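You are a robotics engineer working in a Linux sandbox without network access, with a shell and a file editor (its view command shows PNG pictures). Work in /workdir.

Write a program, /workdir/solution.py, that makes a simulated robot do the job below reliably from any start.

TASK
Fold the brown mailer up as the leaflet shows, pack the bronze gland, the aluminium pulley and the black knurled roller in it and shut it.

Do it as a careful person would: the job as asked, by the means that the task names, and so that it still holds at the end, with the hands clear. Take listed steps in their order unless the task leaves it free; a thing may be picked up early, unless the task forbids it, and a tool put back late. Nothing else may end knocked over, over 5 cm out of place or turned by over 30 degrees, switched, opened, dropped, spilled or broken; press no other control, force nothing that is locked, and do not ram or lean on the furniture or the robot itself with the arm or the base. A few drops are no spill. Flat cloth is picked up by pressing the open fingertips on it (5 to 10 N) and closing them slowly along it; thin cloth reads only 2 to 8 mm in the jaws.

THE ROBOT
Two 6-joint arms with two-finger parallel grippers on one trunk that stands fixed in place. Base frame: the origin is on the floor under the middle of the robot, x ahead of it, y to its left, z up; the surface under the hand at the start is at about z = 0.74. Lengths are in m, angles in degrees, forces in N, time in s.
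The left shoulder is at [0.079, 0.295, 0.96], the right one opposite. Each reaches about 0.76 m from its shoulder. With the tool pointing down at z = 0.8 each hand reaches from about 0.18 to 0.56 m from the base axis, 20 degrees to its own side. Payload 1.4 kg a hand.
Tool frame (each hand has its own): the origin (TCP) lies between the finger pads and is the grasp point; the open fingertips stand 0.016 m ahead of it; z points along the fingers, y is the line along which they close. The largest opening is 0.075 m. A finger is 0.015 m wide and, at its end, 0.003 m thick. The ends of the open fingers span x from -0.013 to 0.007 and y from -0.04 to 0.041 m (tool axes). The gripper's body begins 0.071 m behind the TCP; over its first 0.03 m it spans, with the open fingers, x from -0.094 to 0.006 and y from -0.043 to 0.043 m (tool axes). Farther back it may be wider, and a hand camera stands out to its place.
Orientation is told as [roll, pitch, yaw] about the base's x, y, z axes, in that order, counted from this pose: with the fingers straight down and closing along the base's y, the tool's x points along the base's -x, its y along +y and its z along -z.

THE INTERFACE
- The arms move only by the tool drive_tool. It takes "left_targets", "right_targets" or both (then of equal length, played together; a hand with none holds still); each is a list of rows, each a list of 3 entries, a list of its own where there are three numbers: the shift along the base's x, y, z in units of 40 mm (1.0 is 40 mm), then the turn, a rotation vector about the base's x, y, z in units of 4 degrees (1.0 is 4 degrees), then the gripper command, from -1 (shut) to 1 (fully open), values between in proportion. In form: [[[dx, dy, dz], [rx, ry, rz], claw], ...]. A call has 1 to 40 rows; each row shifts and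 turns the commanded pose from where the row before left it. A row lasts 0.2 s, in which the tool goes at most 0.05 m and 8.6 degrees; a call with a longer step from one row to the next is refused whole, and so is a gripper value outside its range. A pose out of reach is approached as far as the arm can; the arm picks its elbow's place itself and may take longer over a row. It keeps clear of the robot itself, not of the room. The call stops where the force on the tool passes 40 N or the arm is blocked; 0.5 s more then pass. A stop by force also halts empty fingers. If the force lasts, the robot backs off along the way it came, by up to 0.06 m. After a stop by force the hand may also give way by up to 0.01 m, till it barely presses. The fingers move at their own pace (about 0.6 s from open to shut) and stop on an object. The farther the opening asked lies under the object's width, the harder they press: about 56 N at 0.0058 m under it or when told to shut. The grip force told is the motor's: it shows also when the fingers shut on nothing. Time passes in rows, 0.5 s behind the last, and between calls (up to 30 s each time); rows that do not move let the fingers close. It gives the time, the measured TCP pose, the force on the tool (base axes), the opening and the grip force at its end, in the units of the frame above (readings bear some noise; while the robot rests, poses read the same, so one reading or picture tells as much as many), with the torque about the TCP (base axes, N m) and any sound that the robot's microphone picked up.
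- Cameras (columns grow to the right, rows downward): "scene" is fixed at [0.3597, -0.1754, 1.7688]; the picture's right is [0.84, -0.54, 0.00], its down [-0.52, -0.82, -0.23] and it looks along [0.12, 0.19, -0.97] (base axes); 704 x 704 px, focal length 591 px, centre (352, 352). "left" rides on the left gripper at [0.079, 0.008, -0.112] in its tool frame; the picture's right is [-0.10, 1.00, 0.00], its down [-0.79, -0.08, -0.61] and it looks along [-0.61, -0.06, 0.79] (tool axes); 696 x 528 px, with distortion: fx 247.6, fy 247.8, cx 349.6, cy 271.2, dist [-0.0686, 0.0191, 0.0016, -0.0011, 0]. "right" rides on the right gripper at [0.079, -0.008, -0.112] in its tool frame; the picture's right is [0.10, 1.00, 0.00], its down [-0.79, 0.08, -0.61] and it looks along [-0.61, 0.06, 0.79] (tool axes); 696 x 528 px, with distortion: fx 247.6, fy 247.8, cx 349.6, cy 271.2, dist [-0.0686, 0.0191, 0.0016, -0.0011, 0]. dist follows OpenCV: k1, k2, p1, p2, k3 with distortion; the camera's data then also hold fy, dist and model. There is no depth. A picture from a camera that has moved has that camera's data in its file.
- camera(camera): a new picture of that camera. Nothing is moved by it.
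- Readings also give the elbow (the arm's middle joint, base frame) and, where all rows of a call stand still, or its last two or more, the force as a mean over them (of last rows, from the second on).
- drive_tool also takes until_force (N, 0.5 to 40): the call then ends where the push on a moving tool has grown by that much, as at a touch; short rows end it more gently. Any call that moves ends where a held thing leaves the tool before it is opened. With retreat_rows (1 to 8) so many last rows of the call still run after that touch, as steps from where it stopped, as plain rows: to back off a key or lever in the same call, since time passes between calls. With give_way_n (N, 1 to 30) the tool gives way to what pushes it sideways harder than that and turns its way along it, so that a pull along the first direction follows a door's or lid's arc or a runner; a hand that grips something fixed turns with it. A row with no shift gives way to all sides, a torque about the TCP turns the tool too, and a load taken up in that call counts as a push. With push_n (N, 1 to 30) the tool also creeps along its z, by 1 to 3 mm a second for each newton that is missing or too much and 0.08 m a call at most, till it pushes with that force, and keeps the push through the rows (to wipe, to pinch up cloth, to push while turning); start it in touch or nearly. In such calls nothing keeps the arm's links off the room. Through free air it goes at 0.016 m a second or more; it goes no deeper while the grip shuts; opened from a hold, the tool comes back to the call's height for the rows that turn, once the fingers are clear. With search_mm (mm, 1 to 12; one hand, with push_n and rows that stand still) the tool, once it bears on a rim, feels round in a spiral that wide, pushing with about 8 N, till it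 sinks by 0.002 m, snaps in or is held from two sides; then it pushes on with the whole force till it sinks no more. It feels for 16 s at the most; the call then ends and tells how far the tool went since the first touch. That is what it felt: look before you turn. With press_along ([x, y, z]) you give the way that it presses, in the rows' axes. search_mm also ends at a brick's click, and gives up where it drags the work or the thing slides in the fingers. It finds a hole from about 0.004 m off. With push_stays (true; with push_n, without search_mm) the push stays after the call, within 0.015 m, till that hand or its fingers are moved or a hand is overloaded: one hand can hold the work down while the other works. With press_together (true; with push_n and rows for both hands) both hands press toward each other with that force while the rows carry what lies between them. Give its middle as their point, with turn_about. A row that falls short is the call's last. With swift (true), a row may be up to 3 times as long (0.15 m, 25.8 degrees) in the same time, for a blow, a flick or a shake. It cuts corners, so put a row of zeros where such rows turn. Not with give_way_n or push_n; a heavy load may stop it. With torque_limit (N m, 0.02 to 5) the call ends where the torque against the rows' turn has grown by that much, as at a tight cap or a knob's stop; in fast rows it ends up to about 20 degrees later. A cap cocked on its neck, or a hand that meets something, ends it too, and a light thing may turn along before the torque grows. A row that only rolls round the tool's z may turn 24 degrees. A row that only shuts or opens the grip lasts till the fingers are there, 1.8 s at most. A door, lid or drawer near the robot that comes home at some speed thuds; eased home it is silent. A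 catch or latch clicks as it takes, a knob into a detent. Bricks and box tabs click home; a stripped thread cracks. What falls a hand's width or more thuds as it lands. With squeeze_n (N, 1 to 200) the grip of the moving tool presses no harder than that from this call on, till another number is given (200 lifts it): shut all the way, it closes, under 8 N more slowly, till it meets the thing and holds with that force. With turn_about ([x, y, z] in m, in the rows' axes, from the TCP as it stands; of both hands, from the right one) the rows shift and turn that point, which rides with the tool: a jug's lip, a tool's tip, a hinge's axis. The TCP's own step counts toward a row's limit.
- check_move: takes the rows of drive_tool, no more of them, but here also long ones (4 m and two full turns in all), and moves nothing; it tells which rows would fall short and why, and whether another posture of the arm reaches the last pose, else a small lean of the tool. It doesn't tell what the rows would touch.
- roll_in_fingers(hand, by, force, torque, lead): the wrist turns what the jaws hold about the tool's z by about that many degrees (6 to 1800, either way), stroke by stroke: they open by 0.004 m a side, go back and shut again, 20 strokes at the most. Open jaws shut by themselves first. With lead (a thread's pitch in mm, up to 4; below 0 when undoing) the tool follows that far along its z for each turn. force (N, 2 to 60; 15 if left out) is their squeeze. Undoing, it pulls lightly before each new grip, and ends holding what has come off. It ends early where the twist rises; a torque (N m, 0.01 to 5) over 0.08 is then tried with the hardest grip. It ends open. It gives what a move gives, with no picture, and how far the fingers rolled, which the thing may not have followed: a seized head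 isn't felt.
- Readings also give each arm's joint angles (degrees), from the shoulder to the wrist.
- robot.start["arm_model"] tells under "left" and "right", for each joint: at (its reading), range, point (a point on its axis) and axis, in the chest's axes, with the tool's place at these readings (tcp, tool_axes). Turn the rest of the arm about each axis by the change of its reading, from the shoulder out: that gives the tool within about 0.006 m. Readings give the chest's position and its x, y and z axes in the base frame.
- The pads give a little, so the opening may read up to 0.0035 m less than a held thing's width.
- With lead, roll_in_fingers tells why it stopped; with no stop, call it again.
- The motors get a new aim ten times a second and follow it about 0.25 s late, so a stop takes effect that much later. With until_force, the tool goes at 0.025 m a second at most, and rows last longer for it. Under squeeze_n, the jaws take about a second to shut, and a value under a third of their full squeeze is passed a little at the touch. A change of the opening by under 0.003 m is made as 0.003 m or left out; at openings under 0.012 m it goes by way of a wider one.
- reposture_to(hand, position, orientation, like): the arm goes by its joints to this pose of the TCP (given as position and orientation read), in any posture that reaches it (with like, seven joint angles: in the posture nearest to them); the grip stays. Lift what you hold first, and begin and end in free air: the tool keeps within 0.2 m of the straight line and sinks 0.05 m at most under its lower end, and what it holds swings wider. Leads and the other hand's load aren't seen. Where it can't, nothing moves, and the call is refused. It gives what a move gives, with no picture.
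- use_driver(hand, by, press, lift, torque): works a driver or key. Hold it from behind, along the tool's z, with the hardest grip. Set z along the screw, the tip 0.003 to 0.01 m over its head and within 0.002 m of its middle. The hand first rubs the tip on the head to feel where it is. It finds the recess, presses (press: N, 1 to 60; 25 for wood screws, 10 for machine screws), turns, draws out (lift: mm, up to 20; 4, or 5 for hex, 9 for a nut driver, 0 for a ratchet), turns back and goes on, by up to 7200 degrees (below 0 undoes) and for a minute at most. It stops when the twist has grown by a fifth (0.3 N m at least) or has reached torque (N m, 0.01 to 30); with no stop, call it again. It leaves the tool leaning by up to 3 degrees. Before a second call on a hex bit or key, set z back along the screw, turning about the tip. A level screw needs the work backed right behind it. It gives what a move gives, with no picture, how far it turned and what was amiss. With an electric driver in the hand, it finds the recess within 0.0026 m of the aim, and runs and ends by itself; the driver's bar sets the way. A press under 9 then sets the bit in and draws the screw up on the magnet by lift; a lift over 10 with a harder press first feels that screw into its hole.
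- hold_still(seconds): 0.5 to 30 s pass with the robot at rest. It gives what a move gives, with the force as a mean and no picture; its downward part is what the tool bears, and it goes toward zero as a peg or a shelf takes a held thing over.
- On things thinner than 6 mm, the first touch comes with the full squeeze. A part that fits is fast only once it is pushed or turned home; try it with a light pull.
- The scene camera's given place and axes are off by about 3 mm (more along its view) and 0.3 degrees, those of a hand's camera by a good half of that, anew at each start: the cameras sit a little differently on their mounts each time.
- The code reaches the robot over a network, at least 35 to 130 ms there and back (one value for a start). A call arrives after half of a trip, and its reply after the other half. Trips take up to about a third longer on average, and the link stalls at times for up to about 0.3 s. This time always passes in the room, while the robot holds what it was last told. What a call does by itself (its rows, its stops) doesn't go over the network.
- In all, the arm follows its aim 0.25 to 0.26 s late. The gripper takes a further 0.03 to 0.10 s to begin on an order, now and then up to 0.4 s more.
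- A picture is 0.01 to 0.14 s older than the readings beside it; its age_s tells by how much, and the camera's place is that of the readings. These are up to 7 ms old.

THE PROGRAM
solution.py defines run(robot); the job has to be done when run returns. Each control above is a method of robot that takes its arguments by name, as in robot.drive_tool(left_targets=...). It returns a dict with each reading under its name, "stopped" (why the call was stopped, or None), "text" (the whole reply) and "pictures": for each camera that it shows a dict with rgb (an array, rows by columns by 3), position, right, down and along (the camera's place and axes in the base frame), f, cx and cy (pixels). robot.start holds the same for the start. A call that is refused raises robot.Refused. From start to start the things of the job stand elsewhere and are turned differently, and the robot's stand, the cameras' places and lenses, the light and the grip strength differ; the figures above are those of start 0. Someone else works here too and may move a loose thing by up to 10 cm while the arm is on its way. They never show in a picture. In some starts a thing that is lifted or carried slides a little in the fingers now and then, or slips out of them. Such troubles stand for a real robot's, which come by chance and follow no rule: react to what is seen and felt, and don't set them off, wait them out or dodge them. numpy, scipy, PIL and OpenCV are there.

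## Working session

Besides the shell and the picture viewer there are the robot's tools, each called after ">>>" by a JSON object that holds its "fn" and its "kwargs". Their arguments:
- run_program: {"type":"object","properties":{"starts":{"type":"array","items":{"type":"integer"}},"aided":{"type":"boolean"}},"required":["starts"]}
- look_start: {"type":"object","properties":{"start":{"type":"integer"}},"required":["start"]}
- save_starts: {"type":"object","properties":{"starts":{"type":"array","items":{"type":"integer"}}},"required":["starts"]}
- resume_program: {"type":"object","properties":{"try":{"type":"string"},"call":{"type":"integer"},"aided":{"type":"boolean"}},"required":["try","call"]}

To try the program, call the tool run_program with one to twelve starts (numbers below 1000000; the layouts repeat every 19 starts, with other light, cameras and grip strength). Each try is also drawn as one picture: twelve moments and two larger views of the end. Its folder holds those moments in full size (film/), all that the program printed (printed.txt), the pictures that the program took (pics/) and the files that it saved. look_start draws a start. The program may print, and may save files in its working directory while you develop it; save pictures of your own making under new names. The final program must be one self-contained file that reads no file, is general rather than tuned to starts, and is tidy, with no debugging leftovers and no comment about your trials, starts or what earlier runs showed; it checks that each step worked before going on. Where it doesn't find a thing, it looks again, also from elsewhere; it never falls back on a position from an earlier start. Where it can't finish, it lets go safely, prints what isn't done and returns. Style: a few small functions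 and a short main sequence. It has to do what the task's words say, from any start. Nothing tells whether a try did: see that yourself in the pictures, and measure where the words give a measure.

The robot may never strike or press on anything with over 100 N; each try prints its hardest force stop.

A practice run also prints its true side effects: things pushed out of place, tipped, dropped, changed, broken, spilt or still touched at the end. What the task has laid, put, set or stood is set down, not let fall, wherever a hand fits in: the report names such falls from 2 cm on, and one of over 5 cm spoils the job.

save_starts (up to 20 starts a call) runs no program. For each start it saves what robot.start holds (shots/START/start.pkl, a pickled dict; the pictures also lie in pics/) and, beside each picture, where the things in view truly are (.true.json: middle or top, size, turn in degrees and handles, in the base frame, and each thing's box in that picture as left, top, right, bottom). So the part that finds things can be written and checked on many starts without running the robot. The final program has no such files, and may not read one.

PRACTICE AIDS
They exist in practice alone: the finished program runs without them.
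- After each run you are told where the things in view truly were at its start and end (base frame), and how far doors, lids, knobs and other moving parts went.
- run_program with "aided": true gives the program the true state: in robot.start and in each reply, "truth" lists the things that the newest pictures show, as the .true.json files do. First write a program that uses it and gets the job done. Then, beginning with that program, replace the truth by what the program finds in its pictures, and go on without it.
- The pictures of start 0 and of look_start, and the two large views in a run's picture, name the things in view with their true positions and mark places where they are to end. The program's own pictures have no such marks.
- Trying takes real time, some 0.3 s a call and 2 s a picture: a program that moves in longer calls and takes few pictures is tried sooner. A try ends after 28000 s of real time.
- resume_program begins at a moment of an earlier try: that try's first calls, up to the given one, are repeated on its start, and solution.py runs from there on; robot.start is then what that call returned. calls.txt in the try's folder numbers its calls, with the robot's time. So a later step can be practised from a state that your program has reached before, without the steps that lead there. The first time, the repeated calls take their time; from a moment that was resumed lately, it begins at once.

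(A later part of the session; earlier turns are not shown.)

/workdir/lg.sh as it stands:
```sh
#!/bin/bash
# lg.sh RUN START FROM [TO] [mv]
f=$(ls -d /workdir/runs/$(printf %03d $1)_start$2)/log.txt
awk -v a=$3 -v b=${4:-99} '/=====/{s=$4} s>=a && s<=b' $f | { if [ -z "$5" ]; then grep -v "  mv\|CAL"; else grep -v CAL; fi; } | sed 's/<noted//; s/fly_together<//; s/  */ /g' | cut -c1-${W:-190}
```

```bash
cd /workdir && grep -rh "short by" runs/*/printed.txt runs/*/log.txt 2>/dev/null | cut -c1-420 | awk '{k=$0; gsub(/[0-9.]+/,"N",k); if(!(substr(k,1,120) in s)){s[substr(k,1,120)]=1; print}}' | head -12
```

```text
left hand would fall short: row 1 (row 1: joint 4 at its end (1 is at the shoulder); short by 0.215 m and 0.0 degrees; no clear posture reaches the last pose from here)
 t=42 l [-159.   -78.4    0.1] F[-6.   0.9 10.4] o0 r [59.8  1.3  1.8] F[ 2.3 -3.2 21.4] o0 left hand out of reach, approached as far as the arm can: row 10 (row 10: the arm would meet the robot's body; short by 0.004 m and 0.0 degrees)
- r [ 77.3 -58.8  85.6] F[ 0.2 -0.7  2. ] o0 right hand out of reach, approached as far as the arm can: row 13 (row 13: the arm would meet the robot's body; short by 0.007 m and 0.0 degrees)
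a=105 l [-107.6   30.5   50. ] F[-0.2  1.6  1.2] o0 left hand out of reach, approached as far as the arm can: row 6 (row 6: joint 4 at its end (1 is at the shoulder); short by 0.004 m and 2.0 degrees)
- l [-164.5  -16.5   82.1] F[-0.6  0.7 -1.4] o0 left hand out of reach, approached as far as the arm can: row 6 (row 6: joint 3, 6 at its end (1 is at the shoulder); short by 0.019 m and 0.0 degrees)
- l [-348.4   47.5  248.3] F[ 1.3 -2.6 -1.2] o0 r [ 81.3  86.8 200.8] F[ 1.5 -1.9 -0.6] o0 right hand out of reach, approached as far as the arm can: row 6 (row 6: joint 4 at its end (1 is at the shoulder); short by 0.012 m and 1.0 degrees)
right hand would fall short: row 19, 20, 21, 22, 23, 24, 25, 26, 27, 28, 29, 30, 31 (row 19: the arm would meet the robot's body; short by 0.012 m and 0.0 degrees; no clear posture reaches the last pose from here)
right hand would fall short: row 21, 22, 23, 24, 25, 26, 27, 28, 29, 30, 31 (row 21: the arm would meet the robot's body; short by 0.008 m and 0.0 degrees; no clear posture reaches the last pose from here)
- r [ 92.9 238.6  76.7] F[ 0.6 -1.2 -0.3] o0 right hand out of reach, approached as far as the arm can: row 26 (row 26: the arm can't take that pose from this posture; short by 0.006 m and 0.0 degrees) stops so far: 1
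- r [ 93.6 237.1  71.4] F[-1.4  1.7 -1.1] o0 right hand out of reach, approached as far as the arm can: row 2 (row 2: the arm can't take that pose from this posture; short by 0.005 m and 0.0 degrees) stops so far: 1
- r [ 98.1 236.8  83. ] F[-1.1  0.4 -0.6] o0 right hand out of reach, approached as far as the arm can: row 2 (row 2: the arm can't take that pose from this posture; short by 0.012 m and 1.0 degrees) stops so far: 1
 l [ -39.3 -130.7    2.3] F[ 0.4 -1.6  4.3] o0 : row 1 (row 1: the arm would meet the other arm; short by 0.008 m and 2.0 degrees)
```

```bash
cd /workdir && for s in 1 2 5 7 9; do echo "--- $s"; ./lg.sh 92 $s 12 14 | grep "LOOK\|heard" | tail -n +4| sed 's/<close_side//; s/<lift_side_wall//; s/lw=[^ ]* //; s/Fl=[^ ]* //; s/\] \[[^]]*\]/]/; s/^\[[0-9]* /[/' | cut -c1-150; done
```

```text
--- 1
[t466] LOOK fold_ears [396.3 -2. -90.3] sh0.95 F=82 B=69 lbe=101 lfe=98 rbe=98 rfe=95 
[t474] LOOK set_back_upright [394.3 -2.6 -91.6] sh0.95 F=82 B=86 lbe=101 lfe=98 rbe=97 rfe=95 
[t490] LOOK hold_by_front [392.1 -2.1 -90.6] sh0.94 F=89 B=86 lbe=102 lfe=97 rbe=97 rfe=94 
[t498] LOOK lift_side_wall [393.1 -1.8 -90.4] sh0.90 F=90 B=86 lbe=102 lfe=97 ro=12 rt=11(7) ri=7 rbe=96 rfe=94(95) 
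[t503] LOOK lift_side_wall [393.6 -1.6 -90. ] sh0.95 F=90 B=86 lbe=102 lfe=97 ro=82 rt=8 ri=4(6) rbe=97 rfe=93(95) 
[t543] !! heard: click, click 
[t556] LOOK close_side [395.5 -1.5 -89.5] sh0.93 F=89 B=88 lbe=101 lfe=97 ro=89 rt=78(80) ri=102(100) rbe=90 rfe=89 
[t573] LOOK lift_side_wall [397.2 -9.4 -90.5] sh0.86 F=90 B=89 lo=8(11) lt=9(6) li=8(5) lbe=101 lfe=97 rt=80(90) ri=99(90) 
[t579] LOOK lift_side_wall [398. -8.4 -90.9] sh0.92 F=89 B=88 lo=84 lt=7 li=7(5) lbe=101 lfe=97 rt=80(90) ri=99(90) 
[t604] !! heard: click, click 
[t616] LOOK close_side [400.4 -8.5 -90.7] sh0.91 F=89 B=89 lo=89 lt=78(80) li=102(100) lbe=90 lfe=90 rt=80(89) ri=99(90) 
--- 2
[t464] LOOK fold_ears [389. 0.7 -90. ] sh0.94 F=81 B=72 lbe=101 lfe=97 rbe=99 rfe=98 
[t472] LOOK set_back_upright [386.7 -0.7 -91.7] sh0.92 F=80 B=86 lbe=102 lfe=97 rbe=98 rfe=99(98) 
[t486] LOOK hold_by_front [389.9 0.6 -90.5] sh0.93 F=89 B=86 lbe=102 lfe=97 rbe=99 rfe=98 
[t495] LOOK lift_side_wall [391.6 5.4 -90.2] sh0.89 F=90 B=86 lbe=102 lfe=97 ro=10(12) rt=10(6) ri=8(6) rbe=99 rfe=99 
[t500] LOOK lift_side_wall [392.1 6.5 -90.1] sh0.93 F=90 B=86 lbe=102 lfe=97 ro=81 rt=8 ri=4(6) rbe=100(98) rfe=98 
[t550] !! heard: click, click 
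[t562] LOOK close_side [392.8 4.4 -89.9] sh0.91 F=89 B=89 lbe=101 lfe=97 ro=90 rt=76(80) ri=102(100) rbe=90 rfe=90 rw=-3(-1) 
[t581] LOOK lift_side_wall [394.1 -4. -91.1] sh0.88 F=90 B=89 lo=9(11) lt=11(6) li=6 lbe=100 lfe=99 rt=80(91) ri=99(89) rw=-5(-1) 
[t586] LOOK lift_side_wall [396.4 -4.9 -91. ] sh0.90 F=89 B=89 lo=83 lt=5(7) li=9(6) lbe=100 lfe=98 rt=80(91) ri=99(89) rw=-4(-1) 
[t636] !! heard: click, click 
[t649] LOOK close_side [397.8 -2.4 -91.1] sh0.91 F=88 B=91 lo=91 lt=76(80) li=102(99) lbe=90 lfe=90 rt=80(90) ri=99(90) 
--- 5
[t463] LOOK fold_ears [397.5 2.1 -89.5] sh0.95 F=80 B=74 lbe=101 lfe=98 rbe=102 rfe=99 
[t471] LOOK set_back_upright [396.4 1.8 -90.2] sh0.94 F=80 B=88 lbe=101 lfe=98 rbe=101 rfe=100 
[t486] LOOK hold_by_front [393.8 -0.2 -90. ] sh0.92 F=89 B=88 lbe=101 lfe=97 rbe=101 rfe=99 
[t495] LOOK lift_side_wall [395. 2. -89.4] sh0.88 F=89 B=88 lbe=102 lfe=97 ro=13 rt=13(7) ri=10(6) rbe=102 rfe=100 
[t500] LOOK lift_side_wall [397. 2.2 -89.1] sh0.96 F=89 B=88 lbe=101 lfe=97 ro=83 rt=7 ri=5 rbe=101 rfe=99 
[t539] !! heard: click, click 
[t552] LOOK close_side [398.5 2.7 -88.4] sh0.91 F=88 B=90 lbe=101 lfe=97 ro=89 rt=83(80) ri=105(99) rbe=88 rfe=88(90) rw=-3(-1) 
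[t570] LOOK lift_side_wall [402.4 -2.7 -89.3] sh0.89 F=88 B=90 lo=8(11) lt=12(6) li=4(5) lbe=101 lfe=97 rt=80(90) ri=99(90) rw=-3(-1) 
[t576] LOOK lift_side_wall [404.7 -3. -89.6] sh0.93 F=88 B=90 lo=83 lt=7 li=6 lbe=100 lfe=96 rt=80(90) ri=99(90) rw=-4(-1) 
[t600] !! heard: click, click 
[t612] LOOK close_side [407.4 -2.1 -90.1] sh0.91 F=88 B=90 lo=88(90) lt=79 li=101(99) lbe=90 lfe=90 rt=80(89) ri=99(90) rw=-3(-1) 
--- 7
[t503] LOOK fold_ears [393.1 0.8 -90.3] sh0.94 F=80 B=69 lbe=101 lfe=97 rbe=99 rfe=96 
[t512] LOOK set_back_upright [390.6 -0.2 -91.7] sh0.96 F=79 B=87 lbe=101 lfe=96 rbe=98 rfe=97 
[t529] LOOK hold_by_front [392.1 -0.5 -90.5] sh0.95 F=89 B=86 lbe=101 lfe=96 rbe=99 rfe=96 
[t538] LOOK lift_side_wall [393.8 3.1 -89.7] sh0.90 F=90 B=86 lbe=101 lfe=96 ro=11 rt=12(7) ri=9(6) rbe=98 rfe=96 
[t544] LOOK lift_side_wall [395. 2.8 -89.5] sh0.96 F=90 B=86 lbe=101 lfe=96 ro=82 rt=7 ri=6 rbe=98 rfe=95 
[t572] !! heard: click, click 
[t594] LOOK close_side [396.3 2.7 -88.7] sh0.93 F=89 B=89 lbe=100 lfe=96 ro=90 rt=77(80) ri=102(99) rbe=90 rfe=90 
[t612] LOOK lift_side_wall [399.8 -4.9 -88.9] sh0.85 F=90 B=89 lo=10 lt=13(6) li=10(6) lbe=100 lfe=95 rt=80(90) ri=99(90) 
[t617] LOOK lift_side_wall [400.6 -5.2 -89.5] sh0.89 F=89 B=89 lo=84 lt=7 li=6 lbe=100 lfe=95 rt=80(90) ri=99(90) rw=-3(-1) 
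[t640] !! heard: click, click 
[t652] LOOK close_side [404. -4.1 -89.5] sh0.90 F=89 B=90 lo=91(90) lt=83(80) li=104(99) lbe=91 lfe=90 rt=80(89) ri=99(90) 
--- 9
[t494] LOOK fold_ears [393.6 -1.3 -90.2] sh0.94 F=81 B=74 lt=-12(1) li=15(1) lbe=102 lfe=96 rbe=98 rfe=96 
[t502] LOOK set_back_upright [393.2 -1.2 -90.4] sh0.96 F=81 B=88 lt=-12(1) li=15(1) lbe=101 lfe=97 rbe=97 rfe=96 
[t517] LOOK hold_by_front [393.3 -1. -90.2] sh0.95 F=89 B=88 lt=-12(1) li=15 lbe=101 lfe=96 rbe=97 rfe=96 
[t526] LOOK lift_side_wall [396.3 2.6 -89.7] sh0.91 F=91 B=88 lt=-12(0) li=15 lbe=101 lfe=96 ro=13 rt=11(8) ri=5(7) rbe=97 rfe=96 
[t531] LOOK lift_side_wall [397.5 2.9 -89.5] sh0.96 F=90 B=88 lt=-12 li=15 lbe=101 lfe=95 ro=83 rt=7 ri=5 rbe=98 rfe=95 
[t555] !! heard: click, click 
[t567] LOOK close_side [399.3 3.6 -88.8] sh0.92 F=89 B=91 lt=-11(0) li=15(0) lbe=101 lfe=96 ro=90 rt=82(80) ri=106(99) rbe=89 rfe=88(90) rw=-3(-1) 
[t584] LOOK lift_side_wall [401.6 -1.8 -89.7] sh0.87 F=90 B=90 lo=12 lt=13(7) li=8(6) lbe=100 lfe=96 rt=80(92) ri=99(89) rw=-4(-1) 
[t590] LOOK lift_side_wall [404.1 -1.9 -89.8] sh0.91 F=89 B=91 lo=83 lt=5(7) li=7(6) lbe=99 lfe=96 rt=80(92) ri=99(89) rw=-4(-1) 
[t615] !! heard: click, click 
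[t627] LOOK close_side [405. -0.8 -88.9] sh0.91 F=89 B=91 lo=88 lt=79 li=101 lbe=90 lfe=90 rt=80(90) ri=99(89) rw=-3(-1) 
```

```bash
cd /workdir && ./lg.sh 92 2 13 13 mv | sed -n '/roll_side_wall/,/heard/p' | cut -c1-130 | sed 's/move<//'; echo; ./lg.sh 92 9 13 13 mv | sed -n '/roll_side_wall/,/heard/p' | cut -c1-130 | sed 's/move<//'; echo;  ./lg.sh 92 1 13 13 mv | sed -n '/seat_side_wall/,/heard/p' | cut -c1-130 | sed 's/move<//'
```

```text
[368 t502] mv roll_side_wall r [101. 10. 116.] e[0.7 0.9 1.9] 
[369 t506] mv roll_side_wall r [65. 18.2 68. ] e[-0.2 -2.9 1.1] F[ 0. 0. -4.5] a[-0.7 0.1 0.4] 
[370 t508] mv roll_side_wall r [54. 23.6 47. ] e[-2.5 0. 8.3] F[-2. 0. -3.] a[0.8 0.9 0.3] 
[371 t508] mv roll_side_wall r [53. 27.5 32. ] e[-2.5 0.1 3.8] F[-2. 0. -2.] a[0.5 0.5 0.4] 
[372 t510] jaws r 34 -> 33.9 2.4 
[373 t511] mv roll_side_wall r [ 82. -26.1 75.8] e[0.7 0.2 2.9] 
[374 t512] jaws r 21 -> 23.1 20.7 
[375 t513] mv roll_side_wall r [ 88.5 -26.1 75.8] e[-0.8 0.7 2.3] 
[376 t515] jaws r 0 -> 20.2 29.0 
[377 t516] mv seat_side_wall r [ 94. -26.1 74.8] e[-1.6 1.6 3.4] 
[378 t517] jaws r 14 -> 15.3 10.9 
[379 t518] jaws r 0 -> 15.2 10.8 
[380 t521] mv seat_side_wall r [ 94. -26.1 69.8] e[-1.3 -0.1 5.9] F[ 0. 0. -12.] a[ 1.1 0.2 -0.4] 
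[381 t522] mv seat_side_wall r [ 94. -26.1 69.8] e[ 0. -1.3 2.5] F[ 0. 0. -20.] a[ 0.9 -0.1 -0.1] 
[382 t523] mv seat_side_wall r [ 94. -26.1 69.8] e[ 1.8 -2.9 -2.7] F[ 0. 0. -25.] a[ 0.2 -0.4 -0.2] 
[383 t526] mv seat_side_wall r [ 94. -26.1 75.8] e[ 0.9 0.3 -3.2] 
[384 t527] jaws r 20 -> 20.2 0.4 
[385 t529] jaws r 0 -> 8.6 33.2 
[386 t529] mv seat_side_wall r [ 94. -26.1 74.8] e[ 1.5 0. -2.1] 
[387 t531] jaws r 14 -> 13.7 0.1 
[388 t532] jaws r 0 -> 8.8 18.6 
[389 t534] mv seat_side_wall r [ 94. -26.1 69.8] e[ 2.1 -0.6 1.1] F[ 0. 0. -12.] a[-0.2 -0.2 -0.1] 
[390 t536] mv seat_side_wall r [ 94. -26.1 69.8] e[ 3.5 -2.2 -1. ] F[ 0. 0. -20.] a[-0.1 -0.7 -0.2] 
[391 t537] mv seat_side_wall r [ 94. -26.1 69.8] e[ 3.6 -3.1 -2.4] F[ 0. 0. -25.] a[ 0.2 -1.3 -0.5] 
[392 t540] mv seat_side_wall r [ 94. -26.1 75.8] e[ 1.4 0.3 -3.5] 
[393 t541] jaws r 20 -> 19.9 0.2 
[394 t542] jaws r 0 -> 8.7 37.0 
[395 t543] mv seat_side_wall r [ 94. -26.1 74.8] e[ 1.7 -0.6 -0.5] 
[396 t544] jaws r 14 -> 13.7 0.1 
[397 t546] jaws r 0 -> 9.0 19.0 
[398 t548] mv seat_side_wall r [ 94. -26.1 69.8] e[ 1.9 -2. 2. ] F[ 0. 0. -12.] a[-0. -0.7 -0.2] 
[399 t550] !! heard: click, click 

[374 t533] mv roll_side_wall r [101. 10. 116.] e[-0.3 -1.2 1. ] 
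[375 t537] mv roll_side_wall r [65. 18.2 68. ] e[-1. -7.5 -1.2] F[ 0. 0. -4.5] a[-1.5 -0.2 0.3] 
[376 t539] mv roll_side_wall r [54. 23.6 47. ] e[-3. -4.4 8. ] F[-2. 0. -3.] a[-0.1 0.6 0.5] 
[377 t540] mv roll_side_wall r [53. 27.5 32. ] e[-3. -3.4 1.9] F[-2. 0. -2.] a[-0.3 0.2 0.2] 
[378 t542] jaws r 34 -> 34.2 2.0 
[379 t542] mv roll_side_wall r [ 82. -26.1 75.8] e[-0.1 -3.2 1.6] 
[380 t544] !! stopped in row 2 (right hand): the held thing left the tool; the commanded pose is now the measured one 
[380 t544] STOP ('left_position', [0.3338, 0.0452, 0.8]) ('left_ft_force', [0.4, 0.8, 1.4]) ('left_opening', 0.0026) ('left_joint 
[382 t546] jaws r 21 -> 20.5 8.5 
[383 t547] mv roll_side_wall r [ 88.5 -26.1 75.8] e[-0.3 0.1 2.3] 
[384 t549] jaws r 0 -> 9.0 23.9 
[385 t550] mv seat_side_wall r [ 94. -26.1 74.8] e[-0.9 0.1 2.6] 
[386 t551] jaws r 14 -> 14.4 2.8 
[387 t553] jaws r 0 -> 10.2 6.9 
[388 t555] !! heard: click, click 

[367 t520] mv seat_side_wall r [ 94. -26.1 74.8] e[-0.2 2.7 0.5] 
[368 t522] jaws r 14 -> 13.8 0.1 
[369 t524] jaws r 0 -> 8.8 24.7 
[370 t526] mv seat_side_wall r [ 94. -26.1 69.8] e[1. 1. 2.9] F[ 0. 0. -12.] a[ 1. -0.1 -0. ] 
[371 t528] mv seat_side_wall r [ 94. -26.1 69.8] e[ 1.6 -0.6 0.9] F[ 0. 0. -20.] a[ 1. -0.7 0. ] 
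[372 t529] mv seat_side_wall r [ 94. -26.1 69.8] e[ 3. -1.9 -3.1] F[ 0. 0. -25.] a[ 0.6 -1.1 0.1] 
[373 t531] mv seat_side_wall r [ 94. -26.1 75.8] e[ 0. 2.1 -2. ] 
[374 t533] jaws r 20 -> 20.0 0.1 
[375 t534] jaws r 0 -> 8.8 28.5 
[376 t535] mv seat_side_wall r [ 94. -26.1 74.8] e[ 0.1 -1.3 -2.7] 
[377 t536] jaws r 14 -> 13.8 0.0 
[378 t538] jaws r 0 -> 8.8 29.6 
[379 t540] mv seat_side_wall r [ 94. -26.1 69.8] e[ 1.3 -1.5 0.8] F[ 0. 0. -12.] a[-0.3 -0.1 0.2] 
[380 t542] mv seat_side_wall r [ 94. -26.1 69.8] e[ 1.8 -3.3 -1. ] F[ 0. 0. -20.] a[-0.3 -0.9 0.1] 
[381 t543] !! heard: click, click 
[381 t543] mv seat_side_wall r [ 94. -26.1 69.8] e[ 2.9 -5.1 -3.3] F[ 0. 0. -25.] a[-0.2 -1.1 0.2] 
[382 t545] mv leave_side_wall r [ 94. -26.1 74.8] e[ 0.3 -0.8 -3. ] 
[383 t546] jaws r 50 -> 49.7 0.0 
[384 t548] mv fly r [ 94. -46.1 147.8] e[ 3.8 0.4 -5. ] 
[385 t549] mv let_go_upward l [-42.6 -56.1 39.6] e[1.9 1.6 1.7] 
[386 t550] jaws l 30 -> 29.6 0.0 
[387 t552] mv fly l [-42.6 -56.1 94.6] e[-1. -2.4 -5.4] 
[388 t554] mv stand_by l [-235. -20. 160.] e[ 0.7 -2.5 -1.4] r [235. -20. 160.] e[0.1 0.2 0.7] 
[392 t556] LOOK close_side [395.5 -1.5 -89.5] [0.5 1.5 0.5] sh0.93 F=89 B=88 Fl=19 lbe=101 lfe=97 lw=-4 ro=89 rt=78(80) ri=102(100
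```

```bash
cd /workdir; wc -l src/*.py; cat src/a_geometry.py src/b_vision.py
```

```text
  197 src/a_geometry.py
   79 src/b2_room.py
  200 src/b_vision.py
  142 src/c_arms.py
  148 src/d_rig.py
  241 src/e_prepare.py
  402 src/f_fold.py
  161 src/g_shut.py
   59 src/h_main.py
   82 src/z_dev.py
 1711 total
"""Fold the brown mailer, pack the three parts in it and shut it.

Lengths are in mm, angles in degrees and forces in N. The mailer's frame has its origin on the table
under the middle of the floor, X along its length, Y toward the lid and Z up. A side is LEFT or RIGHT,
of the robot and of the mailer alike.
"""
import re
from collections import namedtuple

import cv2
import numpy as np
from numpy import interp
from scipy import ndimage
from scipy.optimize import least_squares
from scipy.spatial import ConvexHull
from scipy.spatial.transform import Rotation

LEFT, RIGHT = -1, 1
SIDES = {LEFT: "left", RIGHT: "right"}
TABLE_Z = 740.0
CARD = 3.0
TIP = 16.0
TOOL_DOWN = np.diag([-1.0, 1.0, -1.0])


class Failed(Exception):
    """A step did not work and could not be put right."""


def require(condition, trouble):
    if not condition:
        raise Failed(trouble)


# ---------------------------------------------------------------- geometry

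def vec(*numbers):
    return np.array(numbers, float)


def up(height):
    return vec(0, 0, height)


def unit(vectors):
    return vectors / (np.linalg.norm(vectors, axis=-1, keepdims=True) + 1e-9)


def length(vector):
    return float(np.linalg.norm(vector))


def wrap(angle):
    return (angle + 180) % 360 - 180


def turn(axis, degrees=1.0):
    axis = np.eye(3)["xyz".index(axis)] if isinstance(axis, str) else np.asarray(axis, float)
    return cv2.Rodrigues(np.radians(axis * degrees))[0]


def turn_between(start, end):
    return Rotation.from_matrix(end[:3, :3] @ start[:3, :3].T).as_rotvec(degrees=True)


def pose(position=(0, 0, 0), axes=np.eye(3)):
    matrix = np.eye(4)
    matrix[:3, :3], matrix[:3, 3] = axes, position
    return matrix


def on_table(x, y, yaw=0.0):
    return pose((x, y, TABLE_Z), turn("z", yaw))


def place(matrix, points):
    return np.asarray(points, float) @ matrix[:3, :3].T + matrix[:3, 3]


def about(point, axes):
    return pose(np.asarray(point, float) - axes @ np.asarray(point, float), axes)


def nudged(matrix, change):
    """A pose shifted by change[:3] and turned in place by the rotation vector change[3:]."""
    return pose(matrix[:3, 3] + change[:3], turn(change[3:]) @ matrix[:3, :3])


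def difference(start, end):
    return np.r_[end[:3, 3] - start[:3, 3], turn_between(start, end)]


def solid(corners, margin=0.0):
    """The convex hull of some points as twelve planes."""
    planes = np.unique(ConvexHull(corners).equations.round(3) + 0.0, axis=0) - [0, 0, 0, margin]
    return np.resize(planes, (12, 4))


def meets(eye, points, solids, reach):
    """For each solid and point: does the ray from the eye, up to `reach` times as far as the point, meet it?"""
    height = (solids @ np.append(eye, 1))[..., None]
    slope = solids[..., :3] @ (points - eye).T + 1e-9
    crossing = -height / slope
    enter = np.where(slope < 0, crossing, 0).max(1)
    leave = np.where(slope > 0, crossing, np.inf).min(1)
    return np.maximum(enter, 0) < np.minimum(leave, reach)


# ---------------------------------------------------------------- the mailer's shape

Panel = namedtuple("Panel", "parent hinge axis outline")


def die_cut():
    """The panels by name, with their creases and outlines as they lie flat."""
    def mirrored(*half):
        return list(half) + [(-x, y) for x, y in half[::-1]]

    panels = {
        "floor": Panel(None, (0, 0), (0, 0), mirrored((98.3, -54), (98.3, 54))),
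        "front": Panel("floor", (0, -54), (-1, 0), mirrored((95, -120), (95, -54))),
        "back": Panel("floor", (0, 54), (1, 0), mirrored((95, 54), (95, 120))),
        "lid": Panel("back", (0, 120), (1, 0), mirrored((87, 120), (87, 224.5))),
        "flap": Panel("lid", (0, 224.5), (1, 0), mirrored((82.5, 224.5), (82.5, 264), (78, 277), (65, 284))),
    }
    ear = [(95, 57), (141, 57), (145, 61), (145, 102), (121, 116), (95, 118)]
    paired = {
        "outer": ("floor", [(98.3, -55), (164.3, -55), (164.3, 55), (98.3, 55)]),
        "top": ("outer", [(164.3, -51), (171, -51), (171, 51), (164.3, 51)]),
        "inner": ("top", [(171, -51), (235.5, -48.3), (235.5, 48.3), (171, 51)]),
        "back ear": ("back", ear),
        "front ear": ("front", [(x, -y) for x, y in ear[::-1]]),
        "wing": ("lid", [(87, 122), (99, 124), (110, 129), (122, 138), (133, 151), (144, 167), (144, 198), (87, 218)]),
    }
    for side, word in SIDES.items():
        for name, (parent, outline) in paired.items():
            parent = f"{word} {parent}" if parent in paired else parent
            corners = [(side * x, y) for x, y in outline][::side]
            panels[f"{word} {name}"] = Panel(parent, (side * outline[0][0], 0), (0, -side), corners)
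    return panels


def lineage(name):
    return [name] + lineage(PANELS[name].parent) if name else []


def panel_edges(spacing=4.0):
    """Points along the panels' outlines: panel number, place, outward direction, and whether on a crease."""
    rows = []
    for number, panel in enumerate(PANELS.values()):
        ring = np.array(panel.outline, float)
        for start, end in zip(ring, np.roll(ring, -1, 0)):
            outward = unit(end - start)[::-1] * [1, -1]
            count = max(1, int(np.linalg.norm(end - start) / spacing))
            for x, y in np.linspace(start, end, 2 * count + 1)[1::2]:
                beyond = (x + 0.5 * outward[0], y + 0.5 * outward[1])
                crease = any(cv2.pointPolygonTest(np.float32(p.outline), beyond, False) > 0 for p in PANELS.values())
                thumb_notch, tab = abs(x) < 14 and y < -119, abs(x) > 235 and 16 < abs(y) < 41
                if not thumb_notch and not tab:
                    rows.append((number, x, y, 0, *outward, 0, crease))
    rows = np.array(rows)
    return rows[:, 0].astype(int), rows[:, 1:4], rows[:, 4:7], rows[:, 7] > 0


PANELS = die_cut()
CREASES = list(PANELS)[1:]
CARRIES = np.array([[crease in lineage(name) for crease in CREASES] for name in PANELS])
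PANEL_SOLIDS = np.array([solid([(x, y, z * CARD / 2) for x, y in p.outline for z in (-1, 1)]) for p in PANELS.values()])
EDGE_PANEL, EDGE_POINT, EDGE_OUTWARD, EDGE_IS_CREASE = panel_edges()


def panel_poses(mailer):
    """The pose of each panel's flat coordinates. A mailer is a dict of x, y, yaw and its creases' angles."""
    poses = {None: frame_of(mailer) @ pose(up(CARD / 2))}
    for name, panel in PANELS.items():
        poses[name] = poses[panel.parent] @ about((*panel.hinge, 0), turn((*panel.axis, 0), mailer.get(name, 0)))
    return np.array([poses[name] for name in PANELS])


def on_panel(name, point, *angles):
    """A point of a panel, given as it lies flat, with the creases from there to the floor at some angles."""
    for crease, angle in zip(lineage(name), angles):
        point = place(about((*PANELS[crease].hinge, 0), turn((*PANELS[crease].axis, 0), angle)), point)
    return point + up(CARD / 2)


def outline(mailer):
    poses = panel_poses(mailer)[EDGE_PANEL]
    return (poses[:, :3, :3] @ EDGE_POINT[..., None])[..., 0] + poses[:, :3, 3]


def frame_of(mailer):
    return on_table(mailer["x"], mailer["y"], mailer["yaw"])


def flat_mailer(x=0.0, y=0.0, yaw=0.0):
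    return {"x": x, "y": y, "yaw": yaw, **dict.fromkeys(CREASES, 0.0)}


# ---------------------------------------------------------------- pictures

def blur(image, width):
    return cv2.GaussianBlur(image, (0, 0), width)


def sample(image, pixels):
    """The image's values at an array of pixels; zero outside of it."""
    flat = pixels.reshape(-1, pixels.shape[-2], 2).astype(np.float32)
    return cv2.remap(image, flat, None, cv2.INTER_LINEAR).reshape(pixels.shape[:-1] + image.shape[2:])


def table_colour(picture):
    """The colour of the green table top in a picture that shows much of it."""
    pixels = blur(np.float32(picture["rgb"]), 2)[::4, ::4].reshape(-1, 3)
    pixels = pixels[pixels[:, 1] > 45]
    hue = pixels / pixels[:, 1:2]
    table = hue.sum(1) + hue[:, 0] < np.percentile(hue.sum(1) + hue[:, 0], 15)
    for _ in range(4):
        table = np.linalg.norm(hue - np.median(hue[table], 0), axis=1) < 0.05
    return np.median(hue[table], 0) * np.median(pixels[table, 1])


def camera_pose(picture):
    axes = Rotation.from_matrix(np.array([picture[key] for key in ("right", "down", "along")]).T).as_matrix()
    return pose(1000 * np.array(picture["position"]), axes)


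class View:
    """A picture in units of the table's colour, its camera's pose and how unsure that is, and what may hide things."""

    def __init__(self, picture, table, camera, slack, hiding):
        self.given, self.pose, self.slack, self.hiding = camera, camera, np.repeat(slack, 3), np.array(hiding)
        self.reported = camera_pose(picture)
        self.focal = vec(picture["f"], picture.get("fy", picture["f"]))
        self.centre = vec(picture["cx"], picture["cy"]) - 0.5
        self.lens = picture.get("dist", np.zeros(5))
        self.colour = np.float32(picture["rgb"] / table)
        red, green, blue = np.moveaxis(self.colour, 2, 0)
        self.shades = blur(np.dstack([(red + green) / 2, red - (green + 2 * blue) / 3]), 0.7)
        soft = blur(self.shades, 1.5)
        self.brown = np.clip((soft[..., 1] / (soft[..., 0] + 0.05) - 0.1) / 0.18, 0, 1)

    def project(self, points):
        local = place(np.linalg.inv(self.pose), points)
        x, y = (np.clip(local[..., i] / np.maximum(local[..., 2], 1), -2, 2) for i in (0, 1))
        k1, k2, p1, p2, _ = self.lens
        r = x * x + y * y
        gain = 1 + k1 * r + k2 * r * r
        bent = x * gain + 2 * p1 * x * y + p2 * (r + 2 * x * x), y * gain + p1 * (r + 2 * y * y) + 2 * p2 * x * y
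        return np.stack(bent, -1) * self.focal + self.centre

    def shows(self, points):
        inside = (np.abs(self.project(points) - self.centre) < self.centre - 12).all(-1)
        return inside & ~meets(self.pose[:3, 3], points, self.hiding, 1).any(0)


# ---------------------------------------------------------------- matching the mailer's shape to pictures

EDGE_BLOOM = 0.4
Edges = namedtuple("Edges", "panel point pull pixel normal width outer")


def visible_edges(view, mailer, chosen=True):
    """The panel edges that the view should show.

    For each: its panel, point, pixels moved per mm, pixel, outward normal in the picture, the width of the
    cut face behind it, and whether it is part of the mailer's silhouette.
    """
    poses, eye = panel_poses(mailer), view.pose[:3, 3]
    chosen = np.flatnonzero(np.ones(len(EDGE_PANEL), bool) & chosen)
    panel = EDGE_PANEL[chosen]
    axes, origin = poses[panel, :3, :3], poses[panel, :3, 3]
    middle, outward = (axes @ EDGE_POINT[chosen, :, None])[..., 0] + origin, (axes @ EDGE_OUTWARD[chosen, :, None])[..., 0]
    face = axes[..., 2] * np.sign(((eye - middle) * axes[..., 2]).sum(1, keepdims=True))
    point = middle + face * CARD / 2
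    across = unit(np.cross(np.cross(face, outward), point - eye))
    across *= np.sign((across * outward).sum(1, keepdims=True))
    pixel = view.project(point)
    normal = unit(view.project(point + np.cross(face, outward)) - pixel)[:, ::-1] * [1, -1]
    scale = ((view.project(point + across) - pixel) * normal).sum(1)
    normal, scale = normal * np.sign(scale)[:, None], np.abs(scale)
    width = np.maximum(-CARD * (face * across).sum(1), 0)
    solids = PANEL_SOLIDS @ np.linalg.inv(poses)
    others = np.arange(len(PANELS))[:, None] != panel
    hidden = (meets(eye, point, solids, 1 - 2.5 / np.linalg.norm(point - eye, axis=1)) & others).any(0)
    outer = ~(meets(eye, point + across * (width[:, None] + 3.5), solids, 9) & others).any(0)
    keep = view.shows(point) & ~hidden & (outer | ~EDGE_IS_CREASE[chosen]) & (scale > 0.1)
    return Edges(*(array[keep] for array in (panel, point, across * scale[:, None], pixel, normal, width * scale, outer)))


def edge_evidence(view, edges, offsets, span=1.0):
    """How much the picture looks like each edge, at some offsets along its normal."""
    def step(at):
        pixels = [edges.pixel[:, None] + (at + side * span)[..., None] * edges.normal[:, None] for side in (-1, 1)]
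        inside, outside = (sample(view.shades, p) for p in pixels)
        light, brown = np.moveaxis((inside - outside) / (inside[..., :1] + outside[..., :1] + 0.3), 2, 0)
        return np.where(edges.outer[:, None], np.maximum(3 * brown + 0.3 * np.abs(light), 0), np.abs(light))

    at = offsets + np.zeros((len(edges.pixel), 1))
    return step(at) + 0.5 * step(at + edges.width[:, None])


def agreement(views, mailer, chosen=True, leeway=2.0):
    """Edges found less edges missed, and the share found."""
    found = [np.zeros(0)]
    for view in views:
        edges = visible_edges(view, mailer, chosen)
        if len(edges.pixel):
            strength = edge_evidence(view, edges, np.arange(-leeway, leeway + 0.1), 1.5).max(1)
            on_card = sample(view.brown, edges.pixel - 2.5 * edges.normal)
            beside_card = sample(view.brown, edges.pixel + (edges.width[:, None] + 4) * edges.normal)
            found.append(np.clip(strength / 0.12, 0, 1) * (0.3 + 0.7 * on_card) * (1 - 0.5 * beside_card * edges.outer))
    found = np.concatenate(found)
    return (found - 0.4).sum(), found.sum() / (len(found) + 1)


def search_place(view, mailer, reach, yaws, grid=5.0):
    """The mailer moved to where its silhouette best fits the brown in the view."""
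    brown, best = blur(view.brown, 2), (-np.inf, mailer)
    shifts = np.array([(x, y, 0) for x in np.arange(-reach, reach + 1, grid) for y in np.arange(-reach, reach + 1, grid)])
    for yaw in yaws:
        turned = {**mailer, "yaw": mailer["yaw"] + yaw}
        edges = visible_edges(view, turned, np.arange(len(EDGE_PANEL)) % 3 == 0)
        point, across = edges.point[edges.outer], unit(edges.pull[edges.outer])
        if len(point):
            inside, outside = (sample(brown, view.project(point + side * 7 * across + shifts[:, None])) for side in (-1, 1))
            score = (inside - outside).sum(1)
            x, y, _ = shifts[score.argmax()]
            best = max(best, (score.max(), {**turned, "x": turned["x"] + x, "y": turned["y"] + y}), key=lambda b: b[0])
    return best[1]


def search_crease(views, mailer, name, spread):
    """The mailer with one crease at the angle that best fits the views."""
    chosen = CARRIES[EDGE_PANEL, CREASES.index(name)]
    step = 2.0 if name in ("back", "lid") else 3.0
    angles = np.arange(max(mailer[name] - 2.5 * spread, -90), min(mailer[name] + 2.5 * spread, 176), step)
    scores = [agreement(views, {**mailer, name: a}, chosen, 3)[0] - ((a - mailer[name]) / spread) ** 2 for a in angles]
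    return {**mailer, name: angles[np.argmax(scores)]}


def edge_motion(view, mailer, edges):
    """How far each edge moves in the picture with each of the mailer's numbers, and with the camera."""
    poses = panel_poses(mailer)[1:]
    hinges = np.array([place(p, (*PANELS[name].hinge, 0)) for p, name in zip(poses, CREASES)])
    axes = np.array([p[:3, :2] @ PANELS[name].axis for p, name in zip(poses, CREASES)])
    moment = np.radians(np.cross(edges.point[:, None] - hinges, edges.pull[:, None]))
    yaw = np.radians(np.cross(edges.point - (mailer["x"], mailer["y"], 0), edges.pull))[:, 2]
    camera = np.c_[edges.pull, np.radians(np.cross(edges.point - view.pose[:3, 3], edges.pull))]
    return np.c_[edges.pull[:, :2], yaw, (moment * axes).sum(2) * CARRIES[edges.panel]], -camera


def refine(views, mailer, spreads, reaches, expected=None, chosen=True):
    """Fit the mailer and the views' poses to the nearest edges. Returns the mailer and the fit's information."""
    names = list(mailer)
    prior = np.r_[[(expected or mailer)[name] for name in names], np.zeros(6 * len(views))]
    state = np.concatenate([list(mailer.values())] + [difference(view.given, view.pose) for view in views])
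    belief = np.diag(np.concatenate([[spreads.get(name, 0.01) for name in names]] + [v.slack for v in views]) ** -2.0)
    for reach in reaches:
        slopes, misses = [np.zeros((0, len(state)))], [np.zeros(0)]
        for number, view in enumerate(views):
            edges = visible_edges(view, mailer, chosen)
            if len(edges.pixel):
                offsets = np.linspace(-reach, reach, 25)
                evidence = edge_evidence(view, edges, offsets, max(1, reach / 6))
                peak = (evidence * np.exp(-0.5 * (offsets / reach) ** 2)).argmax(1)
                before, top, after = (evidence[np.arange(len(peak)), np.clip(peak + i, 0, 24)] for i in (-1, 0, 1))
                miss = offsets[peak] + reach / 24 * np.clip((before - after) / np.minimum(before - 2 * top + after, -1e-9), -1, 1)
                miss -= EDGE_BLOOM * edges.outer
                slope = np.zeros((len(peak), len(state)))
                own = len(names) + 6 * number
                slope[:, :len(names)], slope[:, own:own + 6] = edge_motion(view, mailer, edges)
                good = (top > 0.06) & (peak > 0) & (peak < 24)
                slopes.append(slope[good])
                misses.append(miss[good])
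        slope, miss, change, scale = np.vstack(slopes), np.concatenate(misses), 0 * state, max(reach / 4, 0.7)
        for _ in range(6):
            weight = 1 / (scale ** 2 + (miss - slope @ change) ** 2) / 4
            information = slope.T @ (weight[:, None] * slope)
            change = np.linalg.solve(information + belief, slope.T @ (weight * miss) + belief @ (prior - state))
        state += change
        mailer = dict(zip(names, state))
        for view, correction in zip(views, state[len(names):].reshape(-1, 6)):
            view.pose = nudged(view.given, correction)
    return mailer, information


def fit_mailer(views, mailer, spreads):
    """The mailer as the views show it, starting from what is expected and how unsure each number is."""
    expected, unsure = mailer, [name for name in CREASES if spreads[name] > 4]
    sure = ~CARRIES[:, [CREASES.index(name) for name in unsure]].any(1)[EDGE_PANEL]
    if spreads["x"] > 5:
        mailer = search_place(views[0], mailer, 2.5 * spreads["x"], spreads["yaw"] * np.linspace(-2, 2, 9), 4)
    mailer, _ = refine(views, mailer, spreads, (12, 6), expected, sure)
    for name in unsure:
        mailer = search_crease(views, mailer, name, spreads[name])
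    return refine(views, mailer, spreads, (8, 5, 3, 2.5), expected)[0]
```

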